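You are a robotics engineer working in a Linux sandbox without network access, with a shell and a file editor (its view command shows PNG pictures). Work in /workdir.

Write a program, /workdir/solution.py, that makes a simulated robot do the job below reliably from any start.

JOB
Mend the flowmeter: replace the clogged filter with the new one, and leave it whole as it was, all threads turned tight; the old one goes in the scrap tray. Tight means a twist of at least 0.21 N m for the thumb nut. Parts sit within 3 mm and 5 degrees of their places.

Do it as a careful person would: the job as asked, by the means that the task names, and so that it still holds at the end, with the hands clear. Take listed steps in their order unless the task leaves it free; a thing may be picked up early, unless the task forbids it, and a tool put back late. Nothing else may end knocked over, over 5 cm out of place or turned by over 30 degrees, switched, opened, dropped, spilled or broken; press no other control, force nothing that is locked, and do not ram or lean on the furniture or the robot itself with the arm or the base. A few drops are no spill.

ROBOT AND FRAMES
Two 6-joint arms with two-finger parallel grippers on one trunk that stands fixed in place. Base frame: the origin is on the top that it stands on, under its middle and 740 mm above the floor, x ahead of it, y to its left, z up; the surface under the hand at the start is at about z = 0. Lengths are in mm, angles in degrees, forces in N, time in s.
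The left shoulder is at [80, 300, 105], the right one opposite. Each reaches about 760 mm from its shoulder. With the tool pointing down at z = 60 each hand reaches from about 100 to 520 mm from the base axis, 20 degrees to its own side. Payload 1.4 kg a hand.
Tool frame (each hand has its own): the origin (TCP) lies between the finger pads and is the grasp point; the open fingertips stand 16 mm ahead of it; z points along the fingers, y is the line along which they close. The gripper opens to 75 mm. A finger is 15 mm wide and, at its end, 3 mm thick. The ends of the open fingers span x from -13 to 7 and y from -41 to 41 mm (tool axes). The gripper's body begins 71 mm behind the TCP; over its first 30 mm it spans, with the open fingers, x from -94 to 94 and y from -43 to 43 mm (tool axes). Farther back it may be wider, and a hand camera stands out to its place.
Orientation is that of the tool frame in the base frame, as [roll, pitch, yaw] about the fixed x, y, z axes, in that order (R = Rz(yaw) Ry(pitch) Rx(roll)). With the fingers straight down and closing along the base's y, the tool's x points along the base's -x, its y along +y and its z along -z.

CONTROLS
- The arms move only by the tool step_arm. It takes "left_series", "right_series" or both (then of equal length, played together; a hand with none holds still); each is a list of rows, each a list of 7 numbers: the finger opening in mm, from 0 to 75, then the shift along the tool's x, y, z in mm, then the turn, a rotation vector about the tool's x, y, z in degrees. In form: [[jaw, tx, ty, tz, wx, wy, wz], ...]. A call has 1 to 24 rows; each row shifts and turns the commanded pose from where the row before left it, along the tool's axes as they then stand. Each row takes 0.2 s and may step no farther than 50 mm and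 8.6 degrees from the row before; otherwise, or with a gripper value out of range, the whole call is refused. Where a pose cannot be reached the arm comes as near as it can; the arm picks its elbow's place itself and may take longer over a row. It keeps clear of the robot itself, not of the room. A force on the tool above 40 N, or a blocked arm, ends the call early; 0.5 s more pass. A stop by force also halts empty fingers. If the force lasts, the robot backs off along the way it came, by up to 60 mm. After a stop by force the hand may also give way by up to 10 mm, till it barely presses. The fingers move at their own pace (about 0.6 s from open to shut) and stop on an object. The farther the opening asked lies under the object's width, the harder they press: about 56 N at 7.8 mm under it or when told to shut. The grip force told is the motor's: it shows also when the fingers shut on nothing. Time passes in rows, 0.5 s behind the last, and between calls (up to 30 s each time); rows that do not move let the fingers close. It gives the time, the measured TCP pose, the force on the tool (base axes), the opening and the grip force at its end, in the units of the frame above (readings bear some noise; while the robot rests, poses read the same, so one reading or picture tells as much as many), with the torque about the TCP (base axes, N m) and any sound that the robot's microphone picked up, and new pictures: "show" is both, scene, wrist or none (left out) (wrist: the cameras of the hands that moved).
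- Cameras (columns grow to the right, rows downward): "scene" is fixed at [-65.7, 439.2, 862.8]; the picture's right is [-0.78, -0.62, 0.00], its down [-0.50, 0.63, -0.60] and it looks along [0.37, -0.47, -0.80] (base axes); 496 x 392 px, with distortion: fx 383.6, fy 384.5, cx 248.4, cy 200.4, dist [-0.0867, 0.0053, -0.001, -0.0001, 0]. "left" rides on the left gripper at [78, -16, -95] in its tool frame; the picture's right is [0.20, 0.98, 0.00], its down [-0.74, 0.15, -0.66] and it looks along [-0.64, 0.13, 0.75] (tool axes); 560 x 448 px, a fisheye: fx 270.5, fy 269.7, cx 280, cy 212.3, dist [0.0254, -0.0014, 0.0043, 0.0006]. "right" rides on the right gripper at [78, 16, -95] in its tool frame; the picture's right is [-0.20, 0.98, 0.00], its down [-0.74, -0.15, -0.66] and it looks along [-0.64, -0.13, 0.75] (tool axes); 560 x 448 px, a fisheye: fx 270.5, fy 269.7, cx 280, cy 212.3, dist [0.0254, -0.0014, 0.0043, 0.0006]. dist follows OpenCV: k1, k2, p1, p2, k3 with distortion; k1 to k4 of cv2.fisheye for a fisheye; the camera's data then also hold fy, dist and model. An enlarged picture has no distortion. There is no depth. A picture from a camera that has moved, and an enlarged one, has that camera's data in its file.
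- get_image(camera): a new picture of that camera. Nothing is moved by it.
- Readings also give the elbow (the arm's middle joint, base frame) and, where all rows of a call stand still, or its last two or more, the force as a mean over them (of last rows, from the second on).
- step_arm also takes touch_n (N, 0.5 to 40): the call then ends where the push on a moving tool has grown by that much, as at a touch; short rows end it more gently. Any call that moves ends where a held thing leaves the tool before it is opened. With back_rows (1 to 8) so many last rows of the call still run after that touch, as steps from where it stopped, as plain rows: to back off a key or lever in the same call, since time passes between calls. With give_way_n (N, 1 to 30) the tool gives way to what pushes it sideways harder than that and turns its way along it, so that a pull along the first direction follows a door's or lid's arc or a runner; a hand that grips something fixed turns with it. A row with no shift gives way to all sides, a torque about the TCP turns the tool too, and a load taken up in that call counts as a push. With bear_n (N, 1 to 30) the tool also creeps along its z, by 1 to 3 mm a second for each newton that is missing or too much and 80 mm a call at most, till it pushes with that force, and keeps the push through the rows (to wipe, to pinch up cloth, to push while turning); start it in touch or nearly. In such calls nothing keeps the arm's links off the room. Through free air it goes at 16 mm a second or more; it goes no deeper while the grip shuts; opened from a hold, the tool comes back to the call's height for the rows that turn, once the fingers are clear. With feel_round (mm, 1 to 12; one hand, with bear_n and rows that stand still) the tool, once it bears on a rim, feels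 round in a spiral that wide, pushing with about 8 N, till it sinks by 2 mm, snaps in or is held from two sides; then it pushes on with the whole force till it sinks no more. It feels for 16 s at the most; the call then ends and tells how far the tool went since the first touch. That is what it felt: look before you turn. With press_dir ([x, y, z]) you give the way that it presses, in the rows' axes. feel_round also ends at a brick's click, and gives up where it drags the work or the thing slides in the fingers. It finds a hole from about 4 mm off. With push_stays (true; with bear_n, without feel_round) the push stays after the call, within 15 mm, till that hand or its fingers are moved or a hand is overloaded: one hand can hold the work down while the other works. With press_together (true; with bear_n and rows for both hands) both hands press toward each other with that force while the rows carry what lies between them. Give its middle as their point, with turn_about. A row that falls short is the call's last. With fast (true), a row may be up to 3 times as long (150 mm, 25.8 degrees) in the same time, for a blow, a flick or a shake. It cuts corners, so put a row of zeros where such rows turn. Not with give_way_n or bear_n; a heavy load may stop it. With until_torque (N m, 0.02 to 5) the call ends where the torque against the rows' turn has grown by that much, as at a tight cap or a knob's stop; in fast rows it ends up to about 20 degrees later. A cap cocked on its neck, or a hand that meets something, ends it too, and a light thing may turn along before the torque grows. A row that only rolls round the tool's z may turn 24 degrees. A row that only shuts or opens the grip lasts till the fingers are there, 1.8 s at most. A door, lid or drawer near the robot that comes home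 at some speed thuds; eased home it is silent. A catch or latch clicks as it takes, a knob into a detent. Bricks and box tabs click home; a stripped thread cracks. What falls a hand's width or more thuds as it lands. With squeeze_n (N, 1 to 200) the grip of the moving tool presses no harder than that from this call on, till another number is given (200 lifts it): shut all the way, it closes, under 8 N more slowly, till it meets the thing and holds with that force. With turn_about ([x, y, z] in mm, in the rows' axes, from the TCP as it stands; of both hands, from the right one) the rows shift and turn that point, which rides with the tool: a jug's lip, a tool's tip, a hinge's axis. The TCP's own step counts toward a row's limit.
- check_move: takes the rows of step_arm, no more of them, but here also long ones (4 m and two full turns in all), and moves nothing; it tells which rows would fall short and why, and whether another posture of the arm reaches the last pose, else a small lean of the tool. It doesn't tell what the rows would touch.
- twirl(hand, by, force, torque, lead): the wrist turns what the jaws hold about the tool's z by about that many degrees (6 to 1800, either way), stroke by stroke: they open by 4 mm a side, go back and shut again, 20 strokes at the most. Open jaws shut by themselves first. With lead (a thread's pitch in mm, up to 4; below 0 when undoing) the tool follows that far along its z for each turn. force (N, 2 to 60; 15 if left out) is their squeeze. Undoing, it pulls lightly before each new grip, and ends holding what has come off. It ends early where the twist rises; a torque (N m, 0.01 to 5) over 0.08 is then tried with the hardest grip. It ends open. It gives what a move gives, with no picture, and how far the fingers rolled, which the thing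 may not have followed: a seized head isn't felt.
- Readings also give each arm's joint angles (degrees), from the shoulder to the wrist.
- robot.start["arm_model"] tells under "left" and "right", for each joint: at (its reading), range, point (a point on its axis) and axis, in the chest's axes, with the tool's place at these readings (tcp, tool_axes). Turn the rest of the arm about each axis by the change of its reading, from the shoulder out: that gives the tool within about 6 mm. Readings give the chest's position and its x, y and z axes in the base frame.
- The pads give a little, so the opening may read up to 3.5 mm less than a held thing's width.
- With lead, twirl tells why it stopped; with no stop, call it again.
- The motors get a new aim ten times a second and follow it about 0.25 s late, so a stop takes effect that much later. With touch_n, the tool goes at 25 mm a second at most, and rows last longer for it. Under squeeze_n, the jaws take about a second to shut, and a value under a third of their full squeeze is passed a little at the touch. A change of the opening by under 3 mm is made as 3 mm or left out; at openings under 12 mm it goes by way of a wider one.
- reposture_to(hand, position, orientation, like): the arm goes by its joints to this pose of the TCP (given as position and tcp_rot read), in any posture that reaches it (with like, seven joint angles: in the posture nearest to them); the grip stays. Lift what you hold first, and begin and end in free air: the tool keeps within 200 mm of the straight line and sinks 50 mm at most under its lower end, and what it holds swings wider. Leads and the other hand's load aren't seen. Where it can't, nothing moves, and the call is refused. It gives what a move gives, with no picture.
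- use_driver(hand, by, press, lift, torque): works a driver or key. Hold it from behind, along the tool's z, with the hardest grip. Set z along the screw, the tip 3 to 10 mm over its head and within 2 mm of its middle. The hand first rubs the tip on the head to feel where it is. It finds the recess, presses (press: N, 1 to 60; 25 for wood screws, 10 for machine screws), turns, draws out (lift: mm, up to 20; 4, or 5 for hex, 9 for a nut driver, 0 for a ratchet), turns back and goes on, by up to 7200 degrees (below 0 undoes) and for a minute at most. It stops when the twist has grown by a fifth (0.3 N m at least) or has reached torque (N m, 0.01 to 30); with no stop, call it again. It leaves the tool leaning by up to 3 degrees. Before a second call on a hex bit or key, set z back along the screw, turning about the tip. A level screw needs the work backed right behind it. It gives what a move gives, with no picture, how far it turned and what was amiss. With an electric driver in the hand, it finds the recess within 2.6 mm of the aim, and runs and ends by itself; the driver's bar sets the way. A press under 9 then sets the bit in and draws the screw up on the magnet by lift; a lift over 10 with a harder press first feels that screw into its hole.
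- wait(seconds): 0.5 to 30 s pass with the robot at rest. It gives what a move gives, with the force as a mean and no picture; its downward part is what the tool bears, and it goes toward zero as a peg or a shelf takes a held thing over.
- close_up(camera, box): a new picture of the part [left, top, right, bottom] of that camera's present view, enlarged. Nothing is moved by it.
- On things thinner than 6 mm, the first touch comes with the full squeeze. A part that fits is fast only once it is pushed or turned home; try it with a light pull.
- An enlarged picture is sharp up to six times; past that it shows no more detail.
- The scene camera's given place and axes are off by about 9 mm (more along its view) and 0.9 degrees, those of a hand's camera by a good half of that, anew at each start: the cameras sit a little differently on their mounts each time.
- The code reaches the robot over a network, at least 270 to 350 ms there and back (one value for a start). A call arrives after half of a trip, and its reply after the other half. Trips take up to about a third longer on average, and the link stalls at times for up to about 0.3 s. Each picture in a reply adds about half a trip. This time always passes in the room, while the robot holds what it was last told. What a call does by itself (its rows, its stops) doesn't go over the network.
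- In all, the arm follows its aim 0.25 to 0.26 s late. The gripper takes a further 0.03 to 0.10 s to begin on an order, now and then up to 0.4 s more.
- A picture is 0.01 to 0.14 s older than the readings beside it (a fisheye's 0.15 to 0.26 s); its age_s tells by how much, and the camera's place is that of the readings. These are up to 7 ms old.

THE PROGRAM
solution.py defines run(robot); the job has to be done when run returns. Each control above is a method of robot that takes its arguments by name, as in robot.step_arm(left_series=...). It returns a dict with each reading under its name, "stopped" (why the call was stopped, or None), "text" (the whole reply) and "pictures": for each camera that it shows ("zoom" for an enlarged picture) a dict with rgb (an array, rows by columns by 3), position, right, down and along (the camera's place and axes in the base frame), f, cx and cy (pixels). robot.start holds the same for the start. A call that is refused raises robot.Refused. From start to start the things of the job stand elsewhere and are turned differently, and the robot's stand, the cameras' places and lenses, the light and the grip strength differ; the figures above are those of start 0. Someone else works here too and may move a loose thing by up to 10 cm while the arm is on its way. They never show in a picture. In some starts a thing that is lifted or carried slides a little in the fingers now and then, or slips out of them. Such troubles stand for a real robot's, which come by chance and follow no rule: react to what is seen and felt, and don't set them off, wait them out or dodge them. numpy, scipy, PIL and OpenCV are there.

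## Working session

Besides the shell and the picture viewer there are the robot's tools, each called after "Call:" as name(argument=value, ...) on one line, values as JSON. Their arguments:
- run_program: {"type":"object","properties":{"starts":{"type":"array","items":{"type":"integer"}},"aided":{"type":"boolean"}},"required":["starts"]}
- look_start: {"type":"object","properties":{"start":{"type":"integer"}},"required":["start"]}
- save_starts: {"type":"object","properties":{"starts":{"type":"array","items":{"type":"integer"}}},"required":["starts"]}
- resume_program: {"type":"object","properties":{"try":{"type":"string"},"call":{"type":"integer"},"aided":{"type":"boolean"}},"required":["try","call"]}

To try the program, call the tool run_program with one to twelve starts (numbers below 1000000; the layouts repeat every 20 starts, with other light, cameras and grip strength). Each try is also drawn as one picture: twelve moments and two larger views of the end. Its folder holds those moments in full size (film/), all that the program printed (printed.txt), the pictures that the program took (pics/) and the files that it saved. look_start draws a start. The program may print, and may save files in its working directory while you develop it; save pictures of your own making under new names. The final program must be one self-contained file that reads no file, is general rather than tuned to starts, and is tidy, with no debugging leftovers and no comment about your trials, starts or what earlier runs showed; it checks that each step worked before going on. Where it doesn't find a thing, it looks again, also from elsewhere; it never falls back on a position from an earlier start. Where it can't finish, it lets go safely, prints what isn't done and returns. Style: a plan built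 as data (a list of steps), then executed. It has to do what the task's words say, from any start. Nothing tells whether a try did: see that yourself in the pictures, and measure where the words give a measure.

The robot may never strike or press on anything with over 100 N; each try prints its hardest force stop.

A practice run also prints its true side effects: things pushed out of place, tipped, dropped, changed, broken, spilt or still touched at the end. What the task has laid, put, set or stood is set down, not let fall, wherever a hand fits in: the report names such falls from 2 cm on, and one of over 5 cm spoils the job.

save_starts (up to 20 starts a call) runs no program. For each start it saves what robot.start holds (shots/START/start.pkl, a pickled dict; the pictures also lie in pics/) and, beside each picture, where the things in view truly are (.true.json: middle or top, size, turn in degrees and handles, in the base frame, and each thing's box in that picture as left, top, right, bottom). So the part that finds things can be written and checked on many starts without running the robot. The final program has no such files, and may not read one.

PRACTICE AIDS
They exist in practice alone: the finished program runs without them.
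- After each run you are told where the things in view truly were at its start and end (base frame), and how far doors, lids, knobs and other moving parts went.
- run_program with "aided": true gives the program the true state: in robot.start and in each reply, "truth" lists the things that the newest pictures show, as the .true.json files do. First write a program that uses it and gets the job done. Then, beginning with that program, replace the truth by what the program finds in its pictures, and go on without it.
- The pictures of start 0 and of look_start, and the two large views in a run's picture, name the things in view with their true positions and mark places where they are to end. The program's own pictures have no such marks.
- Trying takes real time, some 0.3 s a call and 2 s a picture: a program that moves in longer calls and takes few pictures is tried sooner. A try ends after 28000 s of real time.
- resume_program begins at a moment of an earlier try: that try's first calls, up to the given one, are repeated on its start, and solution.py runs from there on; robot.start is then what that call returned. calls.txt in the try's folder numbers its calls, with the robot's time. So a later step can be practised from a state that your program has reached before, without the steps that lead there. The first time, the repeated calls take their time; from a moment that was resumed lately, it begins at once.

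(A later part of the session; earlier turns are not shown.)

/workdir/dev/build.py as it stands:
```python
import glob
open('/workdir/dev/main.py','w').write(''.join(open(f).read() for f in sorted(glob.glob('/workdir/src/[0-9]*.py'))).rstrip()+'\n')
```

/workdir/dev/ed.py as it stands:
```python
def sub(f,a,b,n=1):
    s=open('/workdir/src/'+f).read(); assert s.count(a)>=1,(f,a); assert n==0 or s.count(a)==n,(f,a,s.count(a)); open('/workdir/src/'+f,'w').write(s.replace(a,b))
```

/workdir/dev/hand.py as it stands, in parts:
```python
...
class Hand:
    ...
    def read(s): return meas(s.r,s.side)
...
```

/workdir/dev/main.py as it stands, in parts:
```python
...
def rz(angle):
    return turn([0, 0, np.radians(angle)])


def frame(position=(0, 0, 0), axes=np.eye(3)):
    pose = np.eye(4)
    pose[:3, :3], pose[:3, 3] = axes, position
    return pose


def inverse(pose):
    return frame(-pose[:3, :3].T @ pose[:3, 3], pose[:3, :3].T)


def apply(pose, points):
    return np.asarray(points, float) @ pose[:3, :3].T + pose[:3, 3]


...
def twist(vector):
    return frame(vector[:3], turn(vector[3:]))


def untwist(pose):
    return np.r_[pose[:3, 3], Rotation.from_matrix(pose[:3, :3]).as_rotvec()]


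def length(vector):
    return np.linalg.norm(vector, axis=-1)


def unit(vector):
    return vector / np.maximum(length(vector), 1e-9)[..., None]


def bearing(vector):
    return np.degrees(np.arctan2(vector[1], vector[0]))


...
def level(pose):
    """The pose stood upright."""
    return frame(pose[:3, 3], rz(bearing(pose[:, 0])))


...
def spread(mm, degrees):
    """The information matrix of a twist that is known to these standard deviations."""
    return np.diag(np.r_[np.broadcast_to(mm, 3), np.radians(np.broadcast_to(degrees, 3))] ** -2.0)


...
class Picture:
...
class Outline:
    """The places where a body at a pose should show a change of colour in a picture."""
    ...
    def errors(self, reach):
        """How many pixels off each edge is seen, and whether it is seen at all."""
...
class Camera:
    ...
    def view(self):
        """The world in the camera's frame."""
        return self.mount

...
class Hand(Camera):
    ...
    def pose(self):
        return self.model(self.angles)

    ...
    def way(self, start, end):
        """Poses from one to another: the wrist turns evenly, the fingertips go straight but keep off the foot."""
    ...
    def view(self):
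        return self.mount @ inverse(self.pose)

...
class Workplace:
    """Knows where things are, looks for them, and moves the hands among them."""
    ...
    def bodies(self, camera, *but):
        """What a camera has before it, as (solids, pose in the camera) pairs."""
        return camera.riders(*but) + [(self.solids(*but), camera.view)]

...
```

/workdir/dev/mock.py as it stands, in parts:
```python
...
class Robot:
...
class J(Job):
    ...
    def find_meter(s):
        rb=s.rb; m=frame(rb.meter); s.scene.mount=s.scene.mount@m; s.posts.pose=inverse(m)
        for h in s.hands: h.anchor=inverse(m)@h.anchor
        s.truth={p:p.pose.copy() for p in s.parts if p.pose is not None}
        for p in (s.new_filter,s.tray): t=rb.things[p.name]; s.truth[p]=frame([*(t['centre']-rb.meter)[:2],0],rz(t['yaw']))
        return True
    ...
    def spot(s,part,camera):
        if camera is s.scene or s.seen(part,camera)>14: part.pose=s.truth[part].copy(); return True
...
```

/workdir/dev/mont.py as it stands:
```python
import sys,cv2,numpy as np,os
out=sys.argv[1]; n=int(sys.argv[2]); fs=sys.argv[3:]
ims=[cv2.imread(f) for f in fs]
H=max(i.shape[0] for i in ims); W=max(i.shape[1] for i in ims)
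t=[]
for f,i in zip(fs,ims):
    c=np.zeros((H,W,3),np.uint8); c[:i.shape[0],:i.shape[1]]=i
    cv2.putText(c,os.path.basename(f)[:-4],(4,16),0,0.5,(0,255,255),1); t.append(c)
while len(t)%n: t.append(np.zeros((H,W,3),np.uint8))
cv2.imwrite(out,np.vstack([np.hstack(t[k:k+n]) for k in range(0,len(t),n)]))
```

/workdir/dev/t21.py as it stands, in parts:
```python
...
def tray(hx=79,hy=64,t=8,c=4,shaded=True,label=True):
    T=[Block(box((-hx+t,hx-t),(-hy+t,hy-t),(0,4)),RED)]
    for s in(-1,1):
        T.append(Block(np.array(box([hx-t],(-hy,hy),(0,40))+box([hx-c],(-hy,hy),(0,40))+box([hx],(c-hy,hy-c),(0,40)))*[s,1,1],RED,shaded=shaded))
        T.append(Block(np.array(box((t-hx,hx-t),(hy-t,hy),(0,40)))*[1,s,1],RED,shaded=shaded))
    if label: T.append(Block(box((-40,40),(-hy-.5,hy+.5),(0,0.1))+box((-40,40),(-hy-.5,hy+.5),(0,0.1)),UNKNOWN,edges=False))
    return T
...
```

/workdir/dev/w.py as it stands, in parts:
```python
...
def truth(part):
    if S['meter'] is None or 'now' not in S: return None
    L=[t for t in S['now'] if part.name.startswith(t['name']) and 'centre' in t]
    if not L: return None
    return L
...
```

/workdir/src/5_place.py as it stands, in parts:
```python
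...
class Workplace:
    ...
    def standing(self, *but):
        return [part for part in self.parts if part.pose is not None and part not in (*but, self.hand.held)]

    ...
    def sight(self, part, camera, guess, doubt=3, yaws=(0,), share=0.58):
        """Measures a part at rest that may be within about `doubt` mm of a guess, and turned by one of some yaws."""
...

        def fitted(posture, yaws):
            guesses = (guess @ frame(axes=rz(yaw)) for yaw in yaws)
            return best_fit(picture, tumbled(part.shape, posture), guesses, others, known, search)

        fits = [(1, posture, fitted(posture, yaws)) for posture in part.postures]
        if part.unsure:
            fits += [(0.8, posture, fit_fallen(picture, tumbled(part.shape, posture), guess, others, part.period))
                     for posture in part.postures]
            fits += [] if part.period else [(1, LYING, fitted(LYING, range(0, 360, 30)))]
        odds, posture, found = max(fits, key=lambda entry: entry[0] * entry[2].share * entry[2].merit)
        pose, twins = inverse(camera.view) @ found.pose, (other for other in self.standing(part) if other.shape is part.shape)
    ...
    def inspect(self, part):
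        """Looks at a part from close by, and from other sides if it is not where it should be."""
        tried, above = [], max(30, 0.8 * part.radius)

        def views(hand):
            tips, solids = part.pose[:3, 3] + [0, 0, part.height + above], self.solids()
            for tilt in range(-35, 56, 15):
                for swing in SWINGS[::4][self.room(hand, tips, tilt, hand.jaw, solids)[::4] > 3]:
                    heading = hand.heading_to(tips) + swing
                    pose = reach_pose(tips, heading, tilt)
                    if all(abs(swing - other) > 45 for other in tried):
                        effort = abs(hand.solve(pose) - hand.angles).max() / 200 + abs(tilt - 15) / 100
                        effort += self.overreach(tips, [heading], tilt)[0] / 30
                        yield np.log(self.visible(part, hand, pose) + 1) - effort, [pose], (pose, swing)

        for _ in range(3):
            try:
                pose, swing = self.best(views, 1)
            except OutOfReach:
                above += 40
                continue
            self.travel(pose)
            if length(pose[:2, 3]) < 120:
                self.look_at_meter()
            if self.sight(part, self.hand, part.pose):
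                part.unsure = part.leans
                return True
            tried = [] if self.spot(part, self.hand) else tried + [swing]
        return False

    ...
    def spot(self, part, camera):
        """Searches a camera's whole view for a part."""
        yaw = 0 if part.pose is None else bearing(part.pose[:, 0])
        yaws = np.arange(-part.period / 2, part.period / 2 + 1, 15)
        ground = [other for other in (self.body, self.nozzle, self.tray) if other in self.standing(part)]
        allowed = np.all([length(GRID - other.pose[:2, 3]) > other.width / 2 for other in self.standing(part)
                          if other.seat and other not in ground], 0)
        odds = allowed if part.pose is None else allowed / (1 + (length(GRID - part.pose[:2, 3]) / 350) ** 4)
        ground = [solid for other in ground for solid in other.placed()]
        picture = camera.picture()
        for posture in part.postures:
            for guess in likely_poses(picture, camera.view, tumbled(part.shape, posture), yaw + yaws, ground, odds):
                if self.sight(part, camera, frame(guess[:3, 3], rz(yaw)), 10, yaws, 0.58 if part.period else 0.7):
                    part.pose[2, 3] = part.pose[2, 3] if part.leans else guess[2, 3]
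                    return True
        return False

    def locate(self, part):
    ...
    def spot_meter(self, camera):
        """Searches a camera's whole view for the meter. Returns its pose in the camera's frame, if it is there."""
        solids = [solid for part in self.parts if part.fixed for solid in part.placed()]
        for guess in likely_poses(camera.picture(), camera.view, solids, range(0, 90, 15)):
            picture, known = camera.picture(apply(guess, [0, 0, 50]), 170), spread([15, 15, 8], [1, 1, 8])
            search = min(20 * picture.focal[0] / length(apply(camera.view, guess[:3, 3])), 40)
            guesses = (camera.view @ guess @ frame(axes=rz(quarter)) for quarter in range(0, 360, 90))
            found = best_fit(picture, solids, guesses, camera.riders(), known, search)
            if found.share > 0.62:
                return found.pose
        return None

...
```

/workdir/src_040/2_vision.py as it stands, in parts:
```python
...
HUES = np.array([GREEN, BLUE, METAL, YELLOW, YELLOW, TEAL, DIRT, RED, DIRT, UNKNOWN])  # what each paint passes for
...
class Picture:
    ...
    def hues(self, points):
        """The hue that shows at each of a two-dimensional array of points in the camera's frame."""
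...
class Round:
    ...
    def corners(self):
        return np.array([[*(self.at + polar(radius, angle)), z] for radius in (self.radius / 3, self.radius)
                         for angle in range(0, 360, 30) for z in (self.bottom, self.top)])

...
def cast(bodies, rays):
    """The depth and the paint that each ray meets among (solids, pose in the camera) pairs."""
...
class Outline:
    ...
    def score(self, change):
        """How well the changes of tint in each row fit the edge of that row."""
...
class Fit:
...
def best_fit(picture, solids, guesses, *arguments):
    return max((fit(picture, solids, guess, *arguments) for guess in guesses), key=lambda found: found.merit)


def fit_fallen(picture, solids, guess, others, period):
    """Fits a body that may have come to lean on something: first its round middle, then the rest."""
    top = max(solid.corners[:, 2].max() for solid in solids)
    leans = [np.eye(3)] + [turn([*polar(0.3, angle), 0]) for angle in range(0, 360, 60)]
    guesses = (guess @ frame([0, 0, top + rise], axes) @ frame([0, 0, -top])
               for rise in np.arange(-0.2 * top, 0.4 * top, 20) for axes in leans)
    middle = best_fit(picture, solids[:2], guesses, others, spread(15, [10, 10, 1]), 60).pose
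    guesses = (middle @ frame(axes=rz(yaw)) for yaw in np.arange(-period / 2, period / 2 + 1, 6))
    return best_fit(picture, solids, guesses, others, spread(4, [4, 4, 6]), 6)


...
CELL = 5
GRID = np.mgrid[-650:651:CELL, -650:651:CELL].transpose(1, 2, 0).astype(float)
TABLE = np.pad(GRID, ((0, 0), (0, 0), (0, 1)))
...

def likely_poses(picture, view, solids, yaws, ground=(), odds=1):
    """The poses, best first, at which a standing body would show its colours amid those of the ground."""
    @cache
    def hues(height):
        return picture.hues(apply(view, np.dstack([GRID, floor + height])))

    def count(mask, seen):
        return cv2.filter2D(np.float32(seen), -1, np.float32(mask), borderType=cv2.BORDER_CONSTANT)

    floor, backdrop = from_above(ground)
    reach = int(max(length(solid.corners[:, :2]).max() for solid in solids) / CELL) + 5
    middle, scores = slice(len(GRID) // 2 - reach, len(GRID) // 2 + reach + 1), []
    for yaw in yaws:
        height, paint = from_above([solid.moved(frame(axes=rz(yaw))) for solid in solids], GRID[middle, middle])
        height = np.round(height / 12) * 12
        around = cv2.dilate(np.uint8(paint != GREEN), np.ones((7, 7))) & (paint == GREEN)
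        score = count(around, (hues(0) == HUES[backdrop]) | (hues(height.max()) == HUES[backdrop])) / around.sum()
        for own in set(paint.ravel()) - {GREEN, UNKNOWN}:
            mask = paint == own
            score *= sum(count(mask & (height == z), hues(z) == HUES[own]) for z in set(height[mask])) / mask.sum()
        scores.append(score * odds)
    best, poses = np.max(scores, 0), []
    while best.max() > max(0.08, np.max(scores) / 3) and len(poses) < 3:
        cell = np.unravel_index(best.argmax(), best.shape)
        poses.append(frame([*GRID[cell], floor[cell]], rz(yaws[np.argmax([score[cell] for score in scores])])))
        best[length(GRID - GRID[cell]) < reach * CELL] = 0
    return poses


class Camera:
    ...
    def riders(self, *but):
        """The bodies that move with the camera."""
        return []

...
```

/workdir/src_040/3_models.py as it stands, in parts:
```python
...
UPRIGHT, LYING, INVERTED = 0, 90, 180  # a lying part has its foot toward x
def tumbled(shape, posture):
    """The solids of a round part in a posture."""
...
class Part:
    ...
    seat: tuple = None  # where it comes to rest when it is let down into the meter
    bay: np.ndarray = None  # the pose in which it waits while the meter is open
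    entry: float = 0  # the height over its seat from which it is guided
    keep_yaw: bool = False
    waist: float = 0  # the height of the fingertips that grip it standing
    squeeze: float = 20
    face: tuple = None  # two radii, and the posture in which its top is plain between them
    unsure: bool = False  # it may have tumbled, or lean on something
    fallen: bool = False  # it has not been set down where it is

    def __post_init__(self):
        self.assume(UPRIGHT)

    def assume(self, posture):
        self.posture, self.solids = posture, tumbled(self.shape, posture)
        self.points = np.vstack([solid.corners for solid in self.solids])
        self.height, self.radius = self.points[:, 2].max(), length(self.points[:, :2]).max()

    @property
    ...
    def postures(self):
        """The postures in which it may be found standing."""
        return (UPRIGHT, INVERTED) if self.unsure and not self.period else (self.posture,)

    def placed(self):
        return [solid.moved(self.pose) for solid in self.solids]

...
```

```bash
cd /workdir && ls -la runs/041_start59/fits.pkl; grep -n " 106[0-9]\.\| 110[0-9]\.\| 31[4-9][0-9]\.[0-9] s \(get\|close\)" runs/041_start59/calls.txt | cut -d: -f2 | tr '\n' ';' | cut -c1-900; echo; awk '/MARK \(10/,/MARK \(11/' runs/041_start59/trace.txt | grep "True.*P[0-9]\|MARK" | grep -v "nut\|tray" | cut -c1-150 | sed 's/  */ /g' | awk '{k=$3$4$5$6 int($13/20)} NR<9||NR>0{print}' | cut -d' ' -f1,5,6,9-20 | head -50
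```

```text
-rw-r--r-- 1 agent agent 705532377 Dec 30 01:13 runs/041_start59/fits.pkl
570 1063.1 s step_arm;571 1064.5 s wait;572 1064.9 s close_up;579 1104.3 s step_arm;580 1107.1 s step_arm;581 1108.5 s wait;582 1108.9 s close_up;1168 3149.8 s close_up;1169 3157.5 s get_image;1170 3158.3 s close_up;1171 3161.7 s close_up;1172 3165.7 s close_up;1173 3169.0 s close_up;1178 3182.2 s get_image;1179 3183.1 s close_up;1180 3188.0 s close_up;1181 3193.0 s close_up;

1011.3 left True 0.93 n 211 P0 [ 0.3 1.6 50.1] -0.0 err[ 0.3 0.6
1024.0 left True 0.98 n 214 P0 [-0.2 1. 50.4] -0.0 err[-0.2 0. -0. ]
1064.5 left True 0.00 n 0 P0 [ 143.2 -115.2 1.9] -37.3 err[206.5 123.9 -12.6]
1108.5 left True 0.43 n 55 P90 [ 398.7 -239.7 15.9] 79.1 err[460.7 0.3 11.9]
1546.2 right True 0.04 n 1 P0 [ 367.7 -204.6 14. ] 81.5 err[435.6 35.9
2723.6 right True 0.00 n 0 P0 [ 363.2 -104.7 -10.6] 84.3 err[430.4 136.5 -26.1]
3181.9 scene True 0.94 n 144 P90 [ -62.4 -239.2 4.4] 45.9 err[-0.4 0.8 0.4]
3207.2 left True 0.32 n 46 P90 [ -63.8 -240.2 3.4] 45.2 err[-1.8 -0.2 -0.6]
3222.7 left True 0.85 n 142 P90 [ -60.8 -236.8 4.7] 46.1 err[1.2 3.2 0.7]
3267.5 left True 0.82 n 140 P90 [ -42.8 -221. 4.8] 129.0 err[-0.8 2. 0.8]
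3267.5 'fit the call 1219 rt 3943
```

```bash
cd /workdir/runs/041_start59/pics && ls | grep png | sort -n | awk -F_ '$1>=570 && $1<=596' | tr '\n' ' '; cd /workdir; P=runs/041_start59/pics; python3 dev/mont.py view/a.png 4 $(ls $P/*.png | awk -F/ '{split($4,a,"_"); if (a[1]+0>=572 && a[1]+0<=592) print}' | head -16); python3 -c "
import cv2; a=cv2.imread('view/a.png'); print(a.shape); s=1500/a.shape[1]; cv2.imwrite('view/a.png',cv2.resize(a,None,fx=s,fy=s,interpolation=cv2.INTER_AREA))"
```

```text
577_zoom.png 581_zoom.png 582_left.png 583_zoom.png 586_zoom.png 589_left.png 590_zoom.png 591_left.png 592_zoom.png 593_left.png 594_zoom.png 595_left.png 596_zoom.png (1680, 2240, 3)
```

View /workdir/view/a.png

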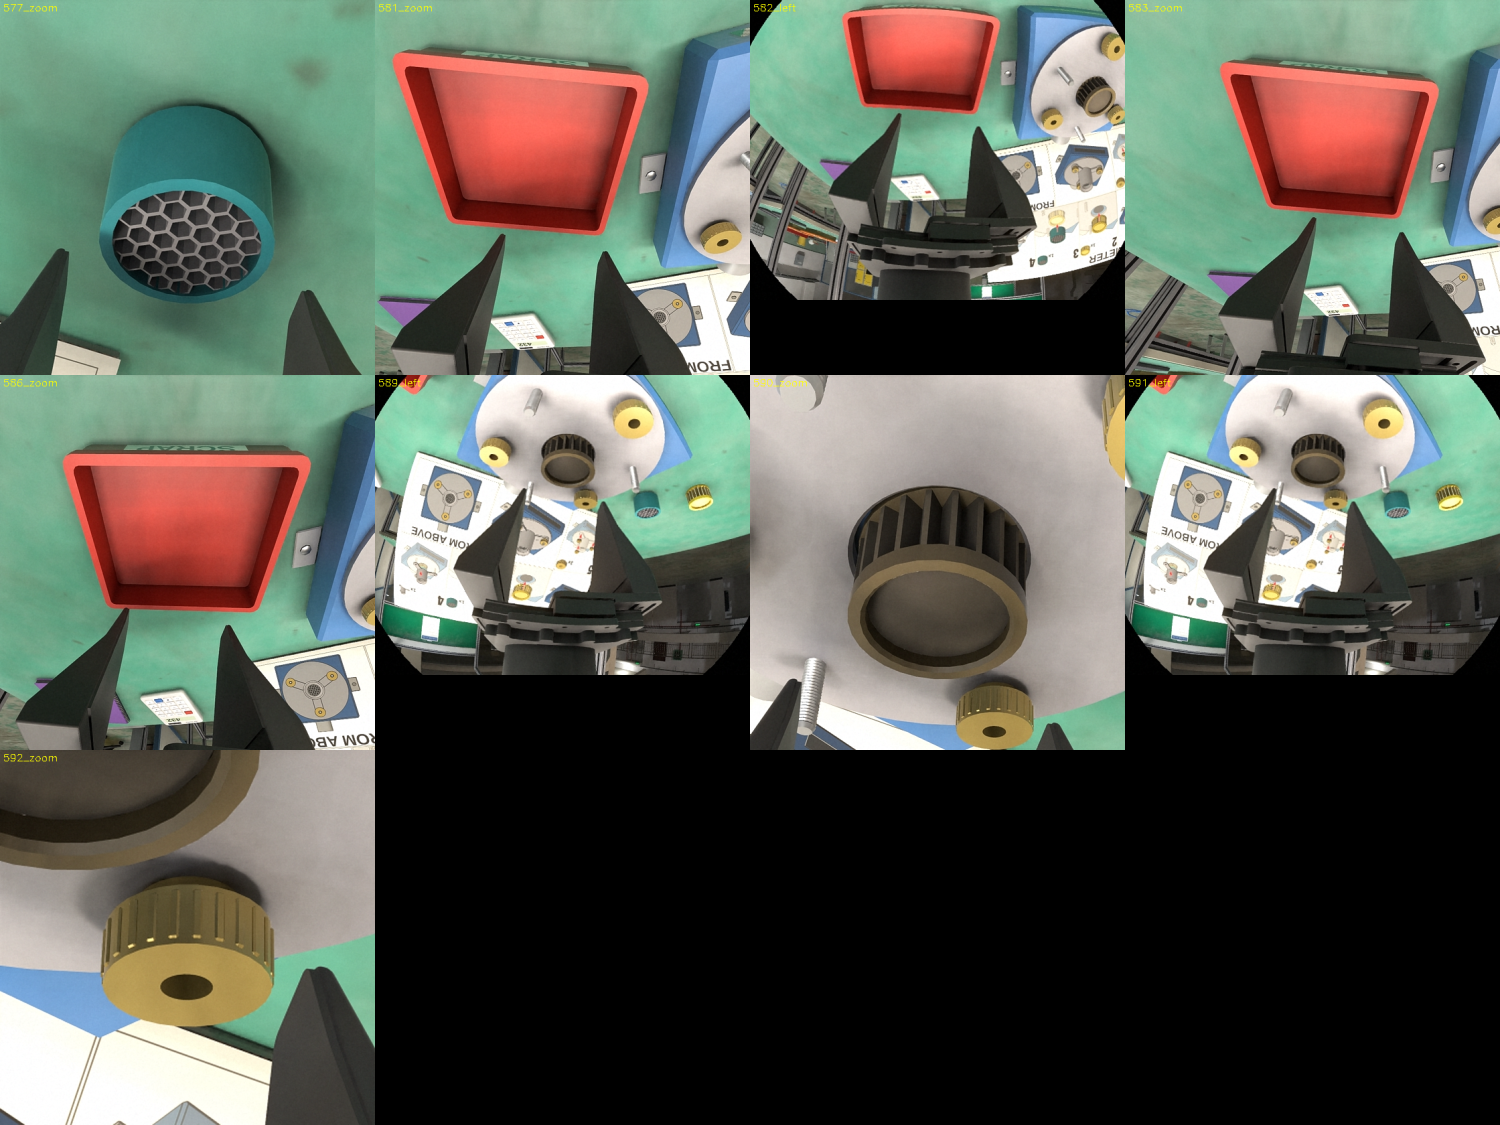

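```bash
cd /workdir; P=runs/041_start59/pics; python3 dev/mont.py view/a.png 5 $(ls $P/*.png | awk -F/ '{split($4,a,"_"); if (a[1]+0>=610 && a[1]+0<=670) print}' | head -20); python3 -c "
import cv2; a=cv2.imread('view/a.png'); print(a.shape); s=1500/a.shape[1]; cv2.imwrite('view/a.png',cv2.resize(a,None,fx=s,fy=s,interpolation=cv2.INTER_AREA))"
```

```text
(2240, 2800, 3)
```

View /workdir/view/a.png

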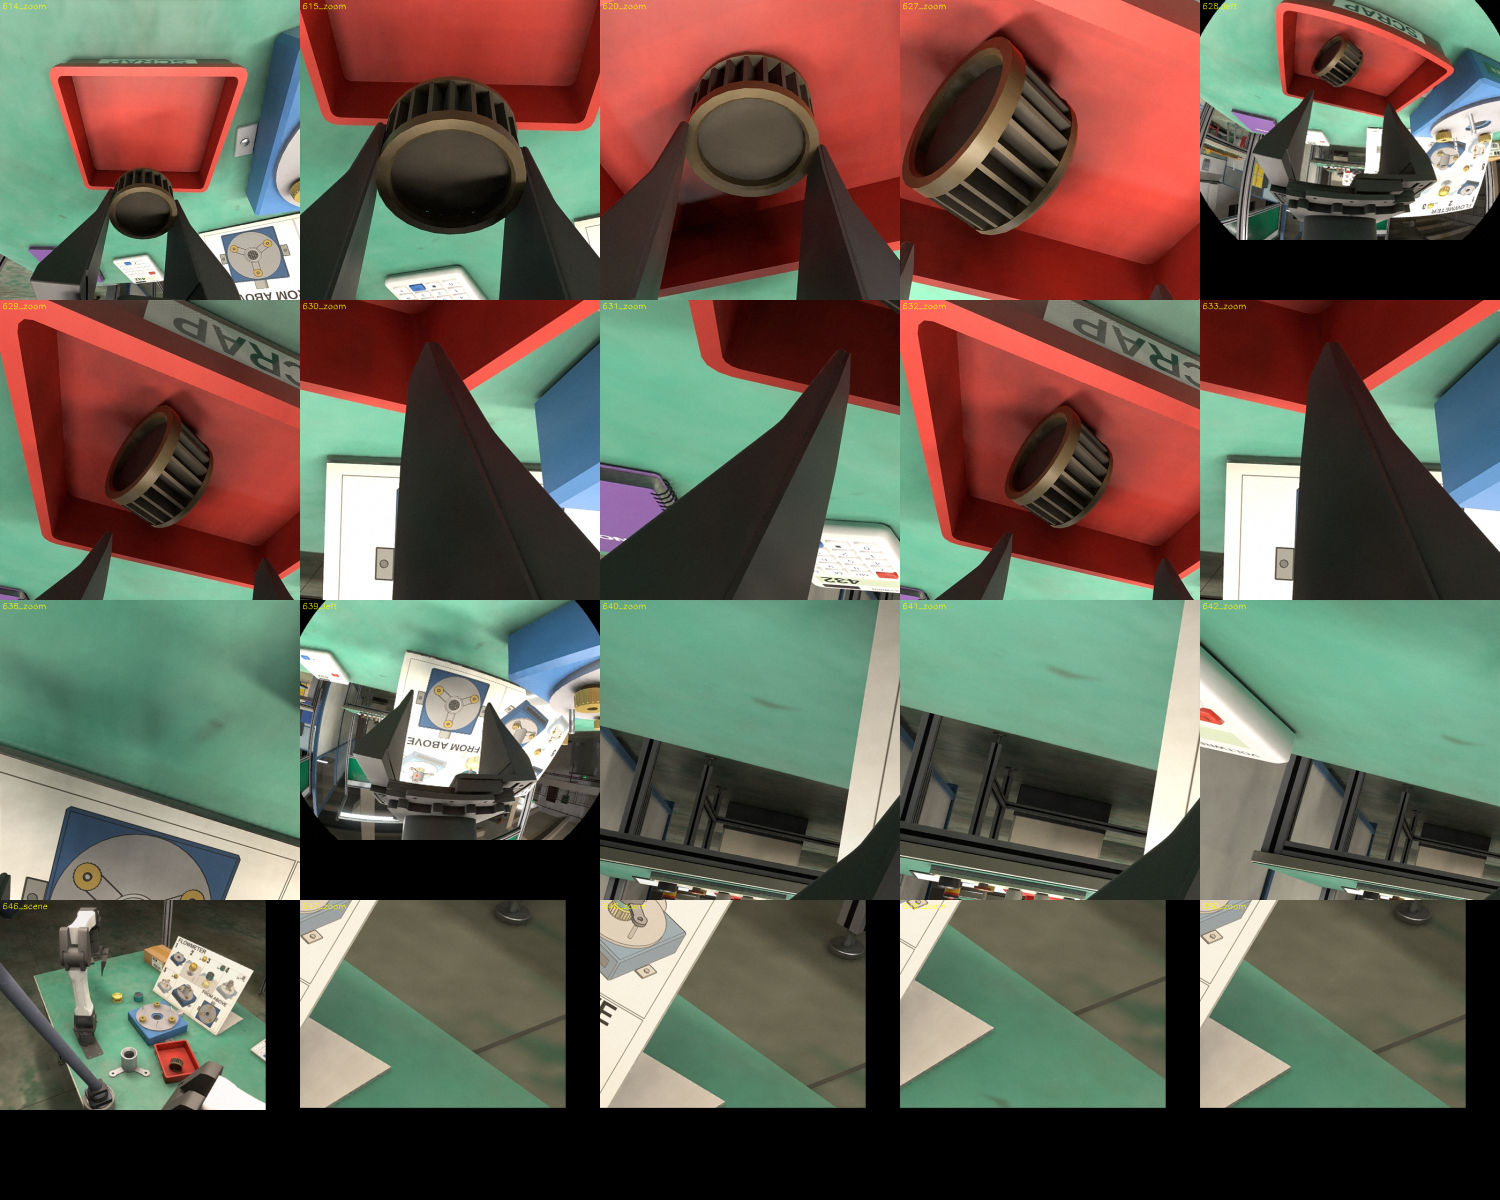

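```bash
cd /workdir && cat > /tmp/e5.py <<'E'
import sys; sys.path.insert(0,'/workdir/dev')
from ed import sub
sub('2_vision.py','''def likely_poses(picture, view, solids, yaws, ground=(), odds=1):
    """The poses, best first, at which a standing body would show its colours amid those of the ground."""''',
'''def likely_poses(picture, view, forms, ground=(), odds=1):
    """The poses, best first, at which one of some (solids, yaw) forms would show its colours amid those of the ground."""''')
sub('2_vision.py','''    reach = int(max(length(solid.corners[:, :2]).max() for solid in solids) / CELL) + 5
    middle, scores = slice(len(GRID) // 2 - reach, len(GRID) // 2 + reach + 1), []
    for yaw in yaws:
''','''    reach = int(max(length(solid.corners[:, :2]).max() for solids, _ in forms for solid in solids) / CELL) + 5
    middle, scores = slice(len(GRID) // 2 - reach, len(GRID) // 2 + reach + 1), []
    for solids, yaw in forms:
''')
sub('2_vision.py','''        score = count(around, (hues(0) == HUES[backdrop]) | (hues(height.max()) == HUES[backdrop])) / around.sum()
''','''        score = (count(around, (hues(0) == HUES[backdrop]) | (hues(height.max()) == HUES[backdrop])) / around.sum()) ** 2
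''')
sub('2_vision.py','''        scores.append(score * odds)
    best, poses = np.max(scores, 0), []
    while best.max() > max(0.08, np.max(scores) / 3) and len(poses) < 3:
        cell = np.unravel_index(best.argmax(), best.shape)
        poses.append(frame([*GRID[cell], floor[cell]], rz(yaws[np.argmax([score[cell] for score in scores])])))
''','''        scores.append(score * odds * (score > 0.05))
    best, poses = np.max(scores, 0), []
    while best.max() > max(0.01, np.max(scores) / 3) and len(poses) < 3:
        cell = np.unravel_index(best.argmax(), best.shape)
        poses.append(frame([*GRID[cell], floor[cell]], rz(forms[np.argmax([score[cell] for score in scores])][1])))
''')
sub('3_models.py','''    fallen: bool = False  # it has not been set down where it is
''','''    fallen: bool = False  # it has not been set down where it is
    odds: np.ndarray = None  # of each place on the table, while it is being searched for
''')
sub('5_place.py','''                part.unsure = part.leans
''','''                part.unsure, part.odds = part.leans, None
''')
sub('5_place.py','''        """Searches a camera's whole view for a part."""
        yaw = 0 if part.pose is None else bearing(part.pose[:, 0])
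        yaws = np.arange(-part.period / 2, part.period / 2 + 1, 15)
        ground = [other for other in (self.body, self.nozzle, self.tray) if other in self.standing(part)]
        allowed = np.all([length(GRID - other.pose[:2, 3]) > other.width / 2 for other in self.standing(part)
                          if other.seat and other not in ground], 0)
        odds = allowed if part.pose is None else allowed / (1 + (length(GRID - part.pose[:2, 3]) / 350) ** 4)
        ground = [solid for other in ground for solid in other.placed()]
        picture = camera.picture()
        for posture in part.postures:
            for guess in likely_poses(picture, camera.view, tumbled(part.shape, posture), yaw + yaws, ground, odds):
                if self.sight(part, camera, frame(guess[:3, 3], rz(yaw)), 10, yaws, 0.58 if part.period else 0.7):
                    part.pose[2, 3] = part.pose[2, 3] if part.leans else guess[2, 3]
                    return True
        return False
''','''        """Searches a camera's whole view for a part. Each place that is tried becomes less likely."""
        if part.odds is None:
            away = np.zeros(GRID.shape[:2]) if part.pose is None else length(GRID - part.pose[:2, 3])
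            part.odds = 1 / (1 + (away / 300) ** 3)
        yaw = 0 if part.pose is None else bearing(part.pose[:, 0])
        yaws = np.arange(-part.period / 2, part.period / 2 + 1, 15)
        forms = [(tumbled(part.shape, posture), yaw + turned) for posture in part.postures
                 for turned in ((0, 45, 90, 135) if posture == LYING else yaws)]
        ground = [other for other in (self.body, self.nozzle, self.tray) if other in self.standing(part)]
        picture, sights = camera.picture(), unit(apply(camera.view, TABLE + [0, 0, part.height / 2]))
        odds = part.odds * np.isinf(cast(camera.riders(), sights.reshape(-1, 3))[0]).reshape(part.odds.shape)
        for other in self.standing(part, *ground):
            odds[length(GRID - other.pose[:2, 3]) < (other.width / 2 if other.seat else 0)] = 0
        for guess in likely_poses(picture, camera.view, forms, [solid for other in ground for solid in other.placed()], odds):
            part.odds[length(GRID - guess[:2, 3]) < 35] /= 3
            if self.sight(part, camera, frame(guess[:3, 3], rz(yaw)), 10, yaws, 0.58 if part.period else 0.7):
                part.pose[2, 3] = part.pose[2, 3] if part.leans else guess[2, 3]
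                return True
        return False
''')
sub('5_place.py','likely_poses(camera.picture(), camera.view, solids, range(0, 90, 15)):','likely_poses(camera.picture(), camera.view, [(solids, yaw) for yaw in range(0, 90, 15)]):')
sub('3_models.py','''        """The postures in which it may be found standing."""
        return (UPRIGHT, INVERTED) if self.unsure''','''        """The postures in which it may be found."""
        return (UPRIGHT, INVERTED, LYING) if self.unsure''')
sub('5_place.py','''        def fitted(posture, yaws):
            guesses = (guess @ frame(axes=rz(yaw)) for yaw in yaws)
            return best_fit(picture, tumbled(part.shape, posture), guesses, others, known, search)

        fits = [(1, posture, fitted(posture, yaws)) for posture in part.postures]
        if part.unsure:
            fits += [(0.8, posture, fit_fallen(picture, tumbled(part.shape, posture), guess, others, part.period))
                     for posture in part.postures]
            fits += [] if part.period else [(1, LYING, fitted(LYING, range(0, 360, 30)))]
''','''        fits = []
        for posture in part.postures:
            solids, rolled = tumbled(part.shape, posture), part.unsure and posture == LYING
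            guesses = (guess @ frame(axes=rz(yaw)) for yaw in (range(0, 360, 30) if rolled else yaws))
            fits.append((1, posture, best_fit(picture, solids, guesses, others, known, search)))
            if part.unsure and not rolled:
                fits.append((0.8, posture, fit_fallen(picture, solids, guess, others, part.period)))
''')
E
cp -r src /tmp/src_before5; python3 /tmp/e5.py && python3 dev/build.py && sed -n '/def sight/,/def check_hold/p' src/5_place.py; cat runs/041_start59/pics/628_left.json | head -c 700; ls runs/041_start59/pics | sed -n 1,6p; ls runs/041_start59/state*; ls shots | wc -l
```

```text
    def sight(self, part, camera, guess, doubt=3, yaws=(0,), share=0.58):
        """Measures a part at rest that may be within about `doubt` mm of a guess, and turned by one of some yaws."""
        middle = apply(guess, [0, 0, part.height / 2])
        picture = camera.picture(middle, part.radius + part.height / 2 + 3 * doubt)
        search = min(2.5 * doubt * picture.focal[0] / length(apply(camera.view, middle)), 60)
        others, known = self.bodies(camera, part), spread([doubt, doubt, 3], [1, 1, 10 if part.unsure else doubt])
        guess = camera.view @ (level(guess) if part.unsure else guess)

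        fits = []
        for posture in part.postures:
            solids, rolled = tumbled(part.shape, posture), part.unsure and posture == LYING
            guesses = (guess @ frame(axes=rz(yaw)) for yaw in (range(0, 360, 30) if rolled else yaws))
            fits.append((1, posture, best_fit(picture, solids, guesses, others, known, search)))
            if part.unsure and not rolled:
                fits.append((0.8, posture, fit_fallen(picture, solids, guess, others, part.period)))
        odds, posture, found = max(fits, key=lambda entry: entry[0] * entry[2].share * entry[2].merit)
        pose, twins = inverse(camera.view) @ found.pose, (other for other in self.standing(part) if other.shape is part.shape)
        if found.share < share - 0.06 * (part.unsure and part.period > 0) or found.count <= 30 or lean(pose) > 50:
            return False
        if any(twin.is_at(pose[:3, 3], part.radius) for twin in twins):
            return False
        part.pose = pose if odds < 1 and lean(pose) > 4 else level(pose)
        part.assume(posture)
        if part.unsure and part.face and posture != LYING:
            part.judge_face(picture, found.pose)
        return True

    def check_hold(self):
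{"position": [201.3, 28.0, 132.8], "right": [-0.0164, 0.9961, -0.0871], "down": [0.4171, 0.086, 0.9048], "along": [0.9087, -0.0215, -0.4168], "f": 270.5, "cx": 280.0, "cy": 212.3, "fy": 269.7, "dist": [0.0254, -0.0014, 0.0043, 0.0006], "model": "fisheye", "age_s": 0.2}000_left.json
000_left.png
000_right.json
000_right.png
000_scene.json
000_scene.png
runs/041_start59/state_0.pkl
runs/041_start59/state_117.pkl
runs/041_start59/state_12.pkl
runs/041_start59/state_1219.pkl
runs/041_start59/state_1265.pkl
runs/041_start59/state_1313.pkl
runs/041_start59/state_1366.pkl
runs/041_start59/state_1458.pkl
runs/041_start59/state_1554.pkl
runs/041_start59/state_1647.pkl
runs/041_start59/state_1650.pkl
runs/041_start59/state_194.pkl
runs/041_start59/state_32.pkl
runs/041_start59/state_327.pkl
runs/041_start59/state_36.pkl
runs/041_start59/state_40.pkl
runs/041_start59/state_459.pkl
runs/041_start59/state_524.pkl
runs/041_start59/state_8.pkl
20
```

```bash
cd /workdir && cat > dev/t53.py <<'E'
# rank of the true place among the search's candidates
import sys; sys.path.insert(0,'/workdir/dev')
from mock import *
from PIL import Image
def load(f): return Picture({**json.load(open(f+'.json')),'rgb':np.array(Image.open(f+'.png').convert('RGB'))})
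def cands(j,part,cam,pic):
    out=[]; cam.picture=lambda *a:pic; j.sight=lambda p,c,g,*a:out.append(g[:3,3]) or False; t=time.time(); Workplace.spot(j,part,cam); return np.array(out).reshape(-1,3),time.time()-t
res=[]
for n in range(20):
    rb=Robot(n); j=rb.job=J(rb); j.rb=rb; j.find_meter(); pic=j.scene.lens; r=[]
    for p in (j.new_filter,j.tray):
        c,t=cands(j,p,j.scene,pic); d=length(c[:,:2]-j.truth[p][:2,3]); r.append('%s/%d'%(np.argmin(d) if len(d) and d.min()<35 else '-',len(d)))
    solids=[s for p in j.parts if p.fixed for s in p.placed()]
    c=likely_poses(pic,j.scene.view,[(solids,y) for y in range(0,90,15)]); d=np.array([length(x[:2,3]) for x in c]); r.append('%s/%d'%(np.argmin(d) if len(d) and d.min()<45 else '-',len(d)))
    res.append('%d:'%n+','.join(r))
print(' '.join(res),'t%.1f'%t)
j=pickle.load(open('runs/041_start59/state_524.pkl','rb'))[0]; p=j.old_filter; j.tray.pose=frame([-46.6,-218.4,0],rz(74.1)); p.odds=None
for q in j.parts: q.odds=None
p.pose=frame([-45,-219,4]); p.unsure=True; h=j.hand
pic=load('runs/041_start59/pics/628_left'); st=pickle.load(open('runs/041_start59/state_0.pkl','rb'))[0].hands[0]
T=pic.pose@st.mount; h.reply=dict(h.reply,left_position=T[:3,3],left_tcp_rot=Rotation.from_matrix(T[:3,:3]).as_euler('xyz',True),left_finger_gap=75)
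print(cands(j,p,h,pic)); p.odds=None
for k in range(2): print(cands(j,p,j.scene,load('runs/041_start59/pics/646_scene')))
E
python3 dev/t53.py
```

```text
0:0/1,0/1,0/1 1:-/3,0/1,0/1 2:0/1,-/1,0/1 3:0/3,0/2,0/1 4:0/1,-/1,0/1 5:0/3,0/2,0/1 6:0/2,0/1,-/0 7:0/3,0/1,0/1 8:0/1,0/2,0/1 9:0/2,-/2,0/1 10:1/3,-/1,0/1 11:0/1,-/2,0/1 12:0/3,-/1,0/1 13:0/1,-/1,0/1 14:0/3,0/1,0/1 15:0/3,0/1,0/1 16:0/2,-/1,0/1 17:0/1,0/1,0/1 18:0/1,-/1,0/1 19:1/3,0/1,0/1 t0.6
(array([[ -45., -240.,    4.],
       [  75.,  -80.,   50.],
       [ 315., -220.,    0.]]), 0.4921720027923584)
(array([[ -65., -240.,    4.]]), 0.4420473575592041)
(array([[ -40., -215.,    4.],
       [ 415., -165.,    0.],
       [ 415., -115.,    0.]]), 0.5319674015045166)
```

```bash
cd /workdir && cat > dev/t54.py <<'E'
import sys; sys.path.insert(0,'/workdir/dev')
from mock import *
from PIL import Image
def load(f): return Picture({**json.load(open(f+'.json')),'rgb':np.array(Image.open(f+'.png').convert('RGB'))})
j=pickle.load(open('runs/041_start59/state_524.pkl','rb'))[0]; p=j.old_filter; j.tray.pose=frame([-46.6,-218.4,0],rz(74.1))
for q in j.parts: q.odds=None
h=j.hand; pic=load('runs/041_start59/pics/628_left'); st=pickle.load(open('runs/041_start59/state_0.pkl','rb'))[0].hands[0]
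T=pic.pose@st.mount; h.reply=dict(h.reply,left_position=T[:3,3],left_tcp_rot=Rotation.from_matrix(T[:3,:3]).as_euler('xyz',True),left_finger_gap=75)
for f in ('627','629'):
  z=load(f'runs/041_start59/pics/{f}_zoom'); h.picture=lambda *a:z; print(f,z.focal)
  for cap in (60,100,140):
    o=[]
    for g in ([-45,-240],[-45,-219],[-63,-239],[-80,-225],[-70,-260]):
        t=time.time(); solids=tumbled(p.shape,LYING); G=h.view@frame([*g,4])
        r=best_fit(z,solids,(G@frame(axes=rz(y)) for y in range(0,360,30)),j.bodies(h,p),spread([10,10,3],[1,1,10]),cap)
        o.append('%.2f/%d%s'%(r.share,r.count,(inverse(h.view)@r.pose)[:3,3]))
    print(cap,*o,'t%.1f'%(time.time()-t))
E
python3 dev/t54.py; cp dev/main.py /tmp/main_new.py; sed -e "s/likely_poses(pic,j.scene.view,\[(solids,y) for y in range(0,90,15)\])/likely_poses(pic,j.scene.view,solids,range(0,90,15))/" dev/t53.py | head -15 > /tmp/t53old.py; mkdir -p /tmp/old; cat /tmp/src_before5/*.py > /tmp/old/main.py; sed -i "s#^from mock import \*#sys.path.insert(0,'/tmp/old'); import main\nfrom mock import *#" /tmp/t53old.py; python3 /tmp/t53old.py
```

```text
627 [860. 860.]
60 0.45/95[ -51. -242.   -4.] 0.23/52[ -43. -226.    1.] 0.45/112[ -61. -238.    2.] 0.23/58[ -74. -233.    3.] 0.45/50[ -82. -264.    5.] t2.6
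100 0.45/97[ -51. -239.   -6.] 0.26/60[ -49. -234.   -2.] 0.45/112[ -61. -238.    2.] 0.39/106[ -65. -239.    5.] 0.46/69[ -72. -259.    1.] t3.0
140 0.43/95[ -52. -241.   -4.] 0.48/110[ -54. -239.   -2.] 0.45/112[ -61. -238.    2.] 0.36/102[ -64. -239.    4.] 0.44/104[ -60. -239.    1.] t2.9
629 [533. 533.]
60 0.46/65[ -50. -242.   -3.] 0.32/47[ -52. -233.   -2.] 0.46/77[ -61. -240.    4.] 0.51/86[ -65. -238.    5.] 0.31/53[ -78. -259.    5.] t2.6
100 0.42/69[ -61. -241.    3.] 0.51/87[ -63. -238.    6.] 0.50/74[ -57. -241.    0.] 0.47/70[ -59. -239.   -0.] 0.71/101[ -54. -243.   -3.] t2.6
140 0.54/80[ -56. -241.   -0.] 0.46/78[ -61. -239.    4.] 0.46/77[ -61. -240.    4.] 0.44/74[ -61. -240.    4.] 0.71/101[ -54. -243.   -3.] t3.0
```

```bash
cd /workdir && echo "print(' '.join(res))" >> /tmp/t53old.py; python3 /tmp/t53old.py; cat >> dev/t54.py <<'E'
E
cat > /tmp/t.py <<'E'
exec(open('/workdir/dev/t54.py').read().split("for f in ('627'")[0])
ims=[]
for f in ('627','629'):
    z=load(f'runs/041_start59/pics/{f}_zoom'); solids=tumbled(p.shape,LYING)
    for yaw in (46,226):
        G=h.view@frame([-62,-239,4],rz(yaw)); r=fit(z,solids,G,j.bodies(h,p),spread([10,10,3],[1,1,10]),30)
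        o=Outline(z,solids,r.pose,j.bodies(h,p)); e,s=o.errors(2.5); im=z.rgb.astype(np.uint8)[...,::-1].copy()
        for q,a,b in zip(o.pixels,e,s): cv2.circle(im,tuple(q.round().astype(int).tolist()),2,(0,255,0) if b and abs(a)<1.5 else (255,255,0),-1)
        ims.append(im[:450,:450] if f=='627' else im[100:550,100:550]); print(r.share,r.count)
cv2.imwrite('view/a.png',np.hstack(ims)[:,:1800])
E
python3 /tmp/t.py
```

```text
0:0/1,0/2,0/1 1:-/3,0/3,0/1 2:0/1,-/1,0/1 3:1/3,0/2,0/1 4:0/1,-/1,0/1 5:0/3,0/2,0/1 6:0/2,0/1,-/0 7:0/3,0/1,0/1 8:0/1,0/2,0/1 9:0/3,-/2,0/1 10:1/3,-/1,0/1 11:0/2,-/1,0/1 12:0/3,-/1,0/1 13:0/3,0/1,0/1 14:0/3,0/1,0/1 15:0/3,0/1,0/1 16:0/2,-/1,0/1 17:0/1,0/1,0/1 18:0/2,-/1,0/1 19:2/3,0/2,0/1
0.6782945736434108 175
0.5454545454545454 150
0.6785714285714286 114
0.5875 94
```

View /workdir/view/a.png

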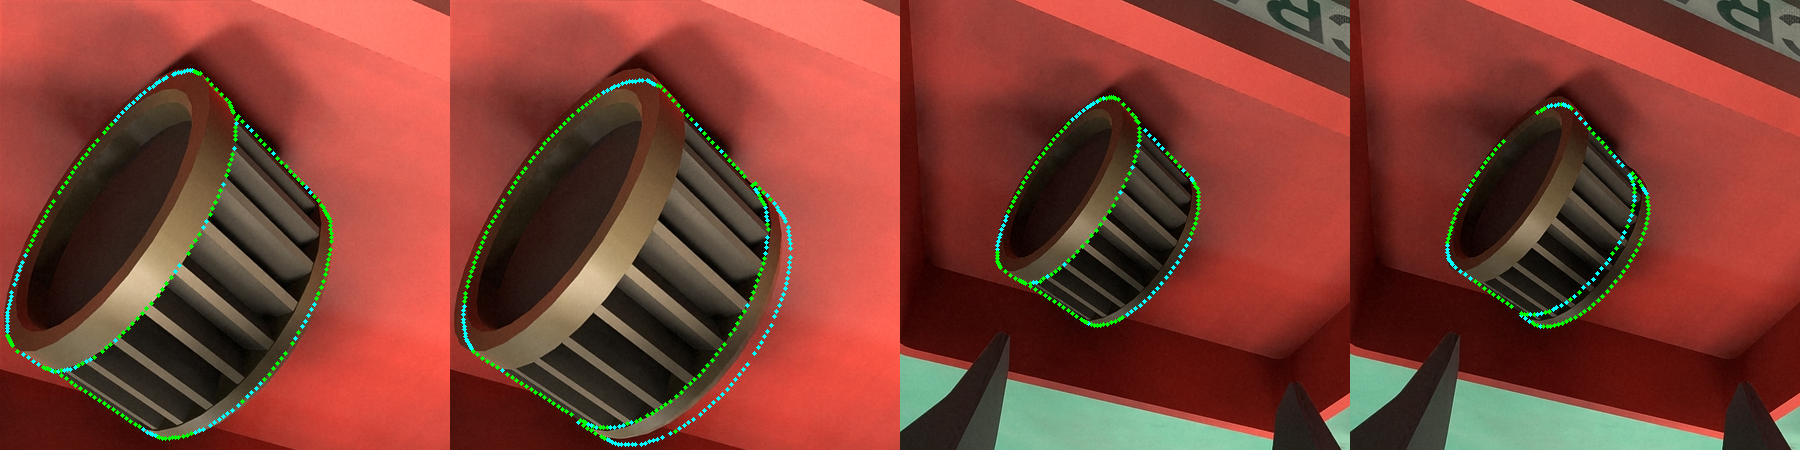

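```bash
cd /workdir && cat > /tmp/e6.py <<'E'
import sys; sys.path.insert(0,'/workdir/dev')
from ed import sub
sub('2_vision.py','''def fit_fallen(''','''def fit_rolled(picture, solids, guess, others, known, search):
    """Fits a body that lies on its side and may point any way."""
    for yaws in (range(0, 360, 30), (0, -12, 12, -24, 24, 180)):
        found = best_fit(picture, solids, (guess @ frame(axes=rz(yaw)) for yaw in yaws), others, known, search)
        x, y, _, _, _, yaw = untwist(inverse(guess) @ found.pose)
        guess, search = guess @ twist([x, y, 0, 0, 0, yaw]), search / 2
    return found


def fit_fallen(''')
sub('5_place.py','''        guess = camera.view @ (level(guess) if part.unsure else guess)

        fits = []
        for posture in part.postures:
            solids, rolled = tumbled(part.shape, posture), part.unsure and posture == LYING
            guesses = (guess @ frame(axes=rz(yaw)) for yaw in (range(0, 360, 30) if rolled else yaws))
            fits.append((1, posture, best_fit(picture, solids, guesses, others, known, search)))
            if part.unsure and not rolled:
                fits.append((0.8, posture, fit_fallen(picture, solids, guess, others, part.period)))
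''','''        guess, fits = camera.view @ (level(guess) if part.unsure else guess), []
        for posture in part.postures:
            solids, guesses = tumbled(part.shape, posture), (guess @ frame(axes=rz(yaw)) for yaw in yaws)
            if part.unsure and posture == LYING:
                fits.append((1, posture, fit_rolled(picture, solids, guess, others, known, 1.5 * search)))
                continue
            fits.append((1, posture, best_fit(picture, solids, guesses, others, known, search)))
            if part.unsure:
                fits.append((0.8, posture, fit_fallen(picture, solids, guess, others, part.period)))
''')
sub('5_place.py','0.58 if part.period else 0.7)','0.58 if part.period else 0.66)')
E
python3 /tmp/e6.py && python3 dev/build.py && sed -i 's/r=best_fit(z,solids,(G@frame(axes=rz(y)) for y in range(0,360,30)),/r=fit_rolled(z,solids,G,/; s/for cap in (60,100,140)/for cap in (60,90)/' dev/t54.py && python3 dev/t54.py; python3 dev/sum.py 41 | grep -v "^  tz" | cut -c1-150 | grep -v "EXC.*slipped\|left the tool" | tail -n 24
```

```text
627 [860. 860.]
60 0.37/84[ -53. -242.   -1.] 0.37/85[ -46. -227.    1.] 0.57/144[ -61. -240.    3.] 0.28/67[ -70. -234.    1.] 0.47/52[ -83. -263.    6.] t3.7
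90 0.38/82[ -51. -240.   -5.] 0.32/71[ -54. -237.   -1.] 0.57/144[ -61. -240.    3.] 0.62/167[ -65. -240.    5.] 0.49/80[ -73. -258.    2.] t4.1
629 [533. 533.]
60 0.59/87[ -58. -241.    0.] 0.37/51[ -54. -236.   -3.] 0.67/113[ -62. -239.    4.] 0.69/116[ -62. -239.    4.] 0.32/53[ -77. -256.    3.] t3.8
90 0.68/114[ -62. -239.    4.] 0.67/114[ -62. -239.    4.] 0.67/113[ -62. -239.    4.] 0.67/110[ -61. -238.    4.] 0.69/116[ -62. -239.    4.] t3.8
##### 041_start65 2163.1  == MARK (None, 'end') call 1218 rt 1964
  5 c48  224.8 !! INJECTED DROP thumb nut 1 [ 68.8 -0. 105.1] lean 0 row 0 of 1
  5 c48  317.1 !! INJECTED DROP thumb nut 1 [ 70.2 0.9 105.3] lean 1 row 0 of 1
  6 c242  652.8 !! INJECTED DROP thumb nut 2 [-33.4 58.2 110.9] lean 0 row 0 of 3
  6 c242  756.2 !! INJECTED DROP thumb nut 2 [-34.1 58.8 124.1] lean 0 row 1 of 3
  unseen {'4:sight': 1, '11:sight': 1, '12:sight': 1} err>2.5: 0 of 111
##### 041_start67 2211.3  == MARK (None, 'end') call 1185 rt 2078
  7 c251  765.6 !! INJECTED DROP thumb nut 3 [-34.6 -58.1 129.1] lean 0 row 2 of 3
  7 c251  865.5 !! INJECTED DROP thumb nut 3 [-33.8 -58.6 107.3] lean 0 row 0 of 3
  8 c484 1055.5 !! INJECTED DROP inlet nozzle [ -0.3 1.1 130.2] lean 0 row 0 of 1
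  8 c484 1116.6 !! INJECTED DROP inlet nozzle [ -0.3 1.5 130.4] lean 0 row 0 of 1
  unseen {'3:sight': 8, '8:sight': 1, '11:sight': 1} err>2.5: 4 of 109
##### 041_start71 2192.4  == MARK (None, 'end') call 1296 rt 2138
  9 c387  745.2 !! INJECTED DROP flow straightener [ 34.8 178.8 87.6] lean 0 row 8 of 17
  12 c560  983.2 !! INJECTED DROP flow straightener [ 14. 177.1 48.2] lean 0 row 2 of 6
  12 c560 1044.2 !! INJECTED DROP flow straightener [ 16.5 174.3 60.6] lean 0 row 3 of 6
  12 c560 1214.5 !! INJECTED DROP flow straightener [-52.5 222.9 37.8] lean 0 row 1 of 6
  unseen {'4:sight': 1, '9:sight': 1, '11:sight': 2, '12:sight': 5} err>2.5: 10 of 127
##### 041_start74 1794.6  == MARK (None, 'end') call 1070 rt 1752
  11 c464  843.6 !! INJECTED DROP new filter [-39.3 197.2 25.3] lean 0 row 0 of 7
  13 c596 1017.1 !! INJECTED DROP inlet nozzle [-145.8 -193.4 25.4] lean 0 row 0 of 7
  14 c698 1137.3 !! INJECTED DROP thumb nut 1 [34. 59. 79.3] lean 0 row 0 of 2
  15 c825 1389.7 !! INJECTED DROP thumb nut 2 [-66.7 -0.9 110.6] lean 0 row 2 of 5
  unseen {'8:sight': 1, '11:sight': 3} err>2.5: 3 of 116
```

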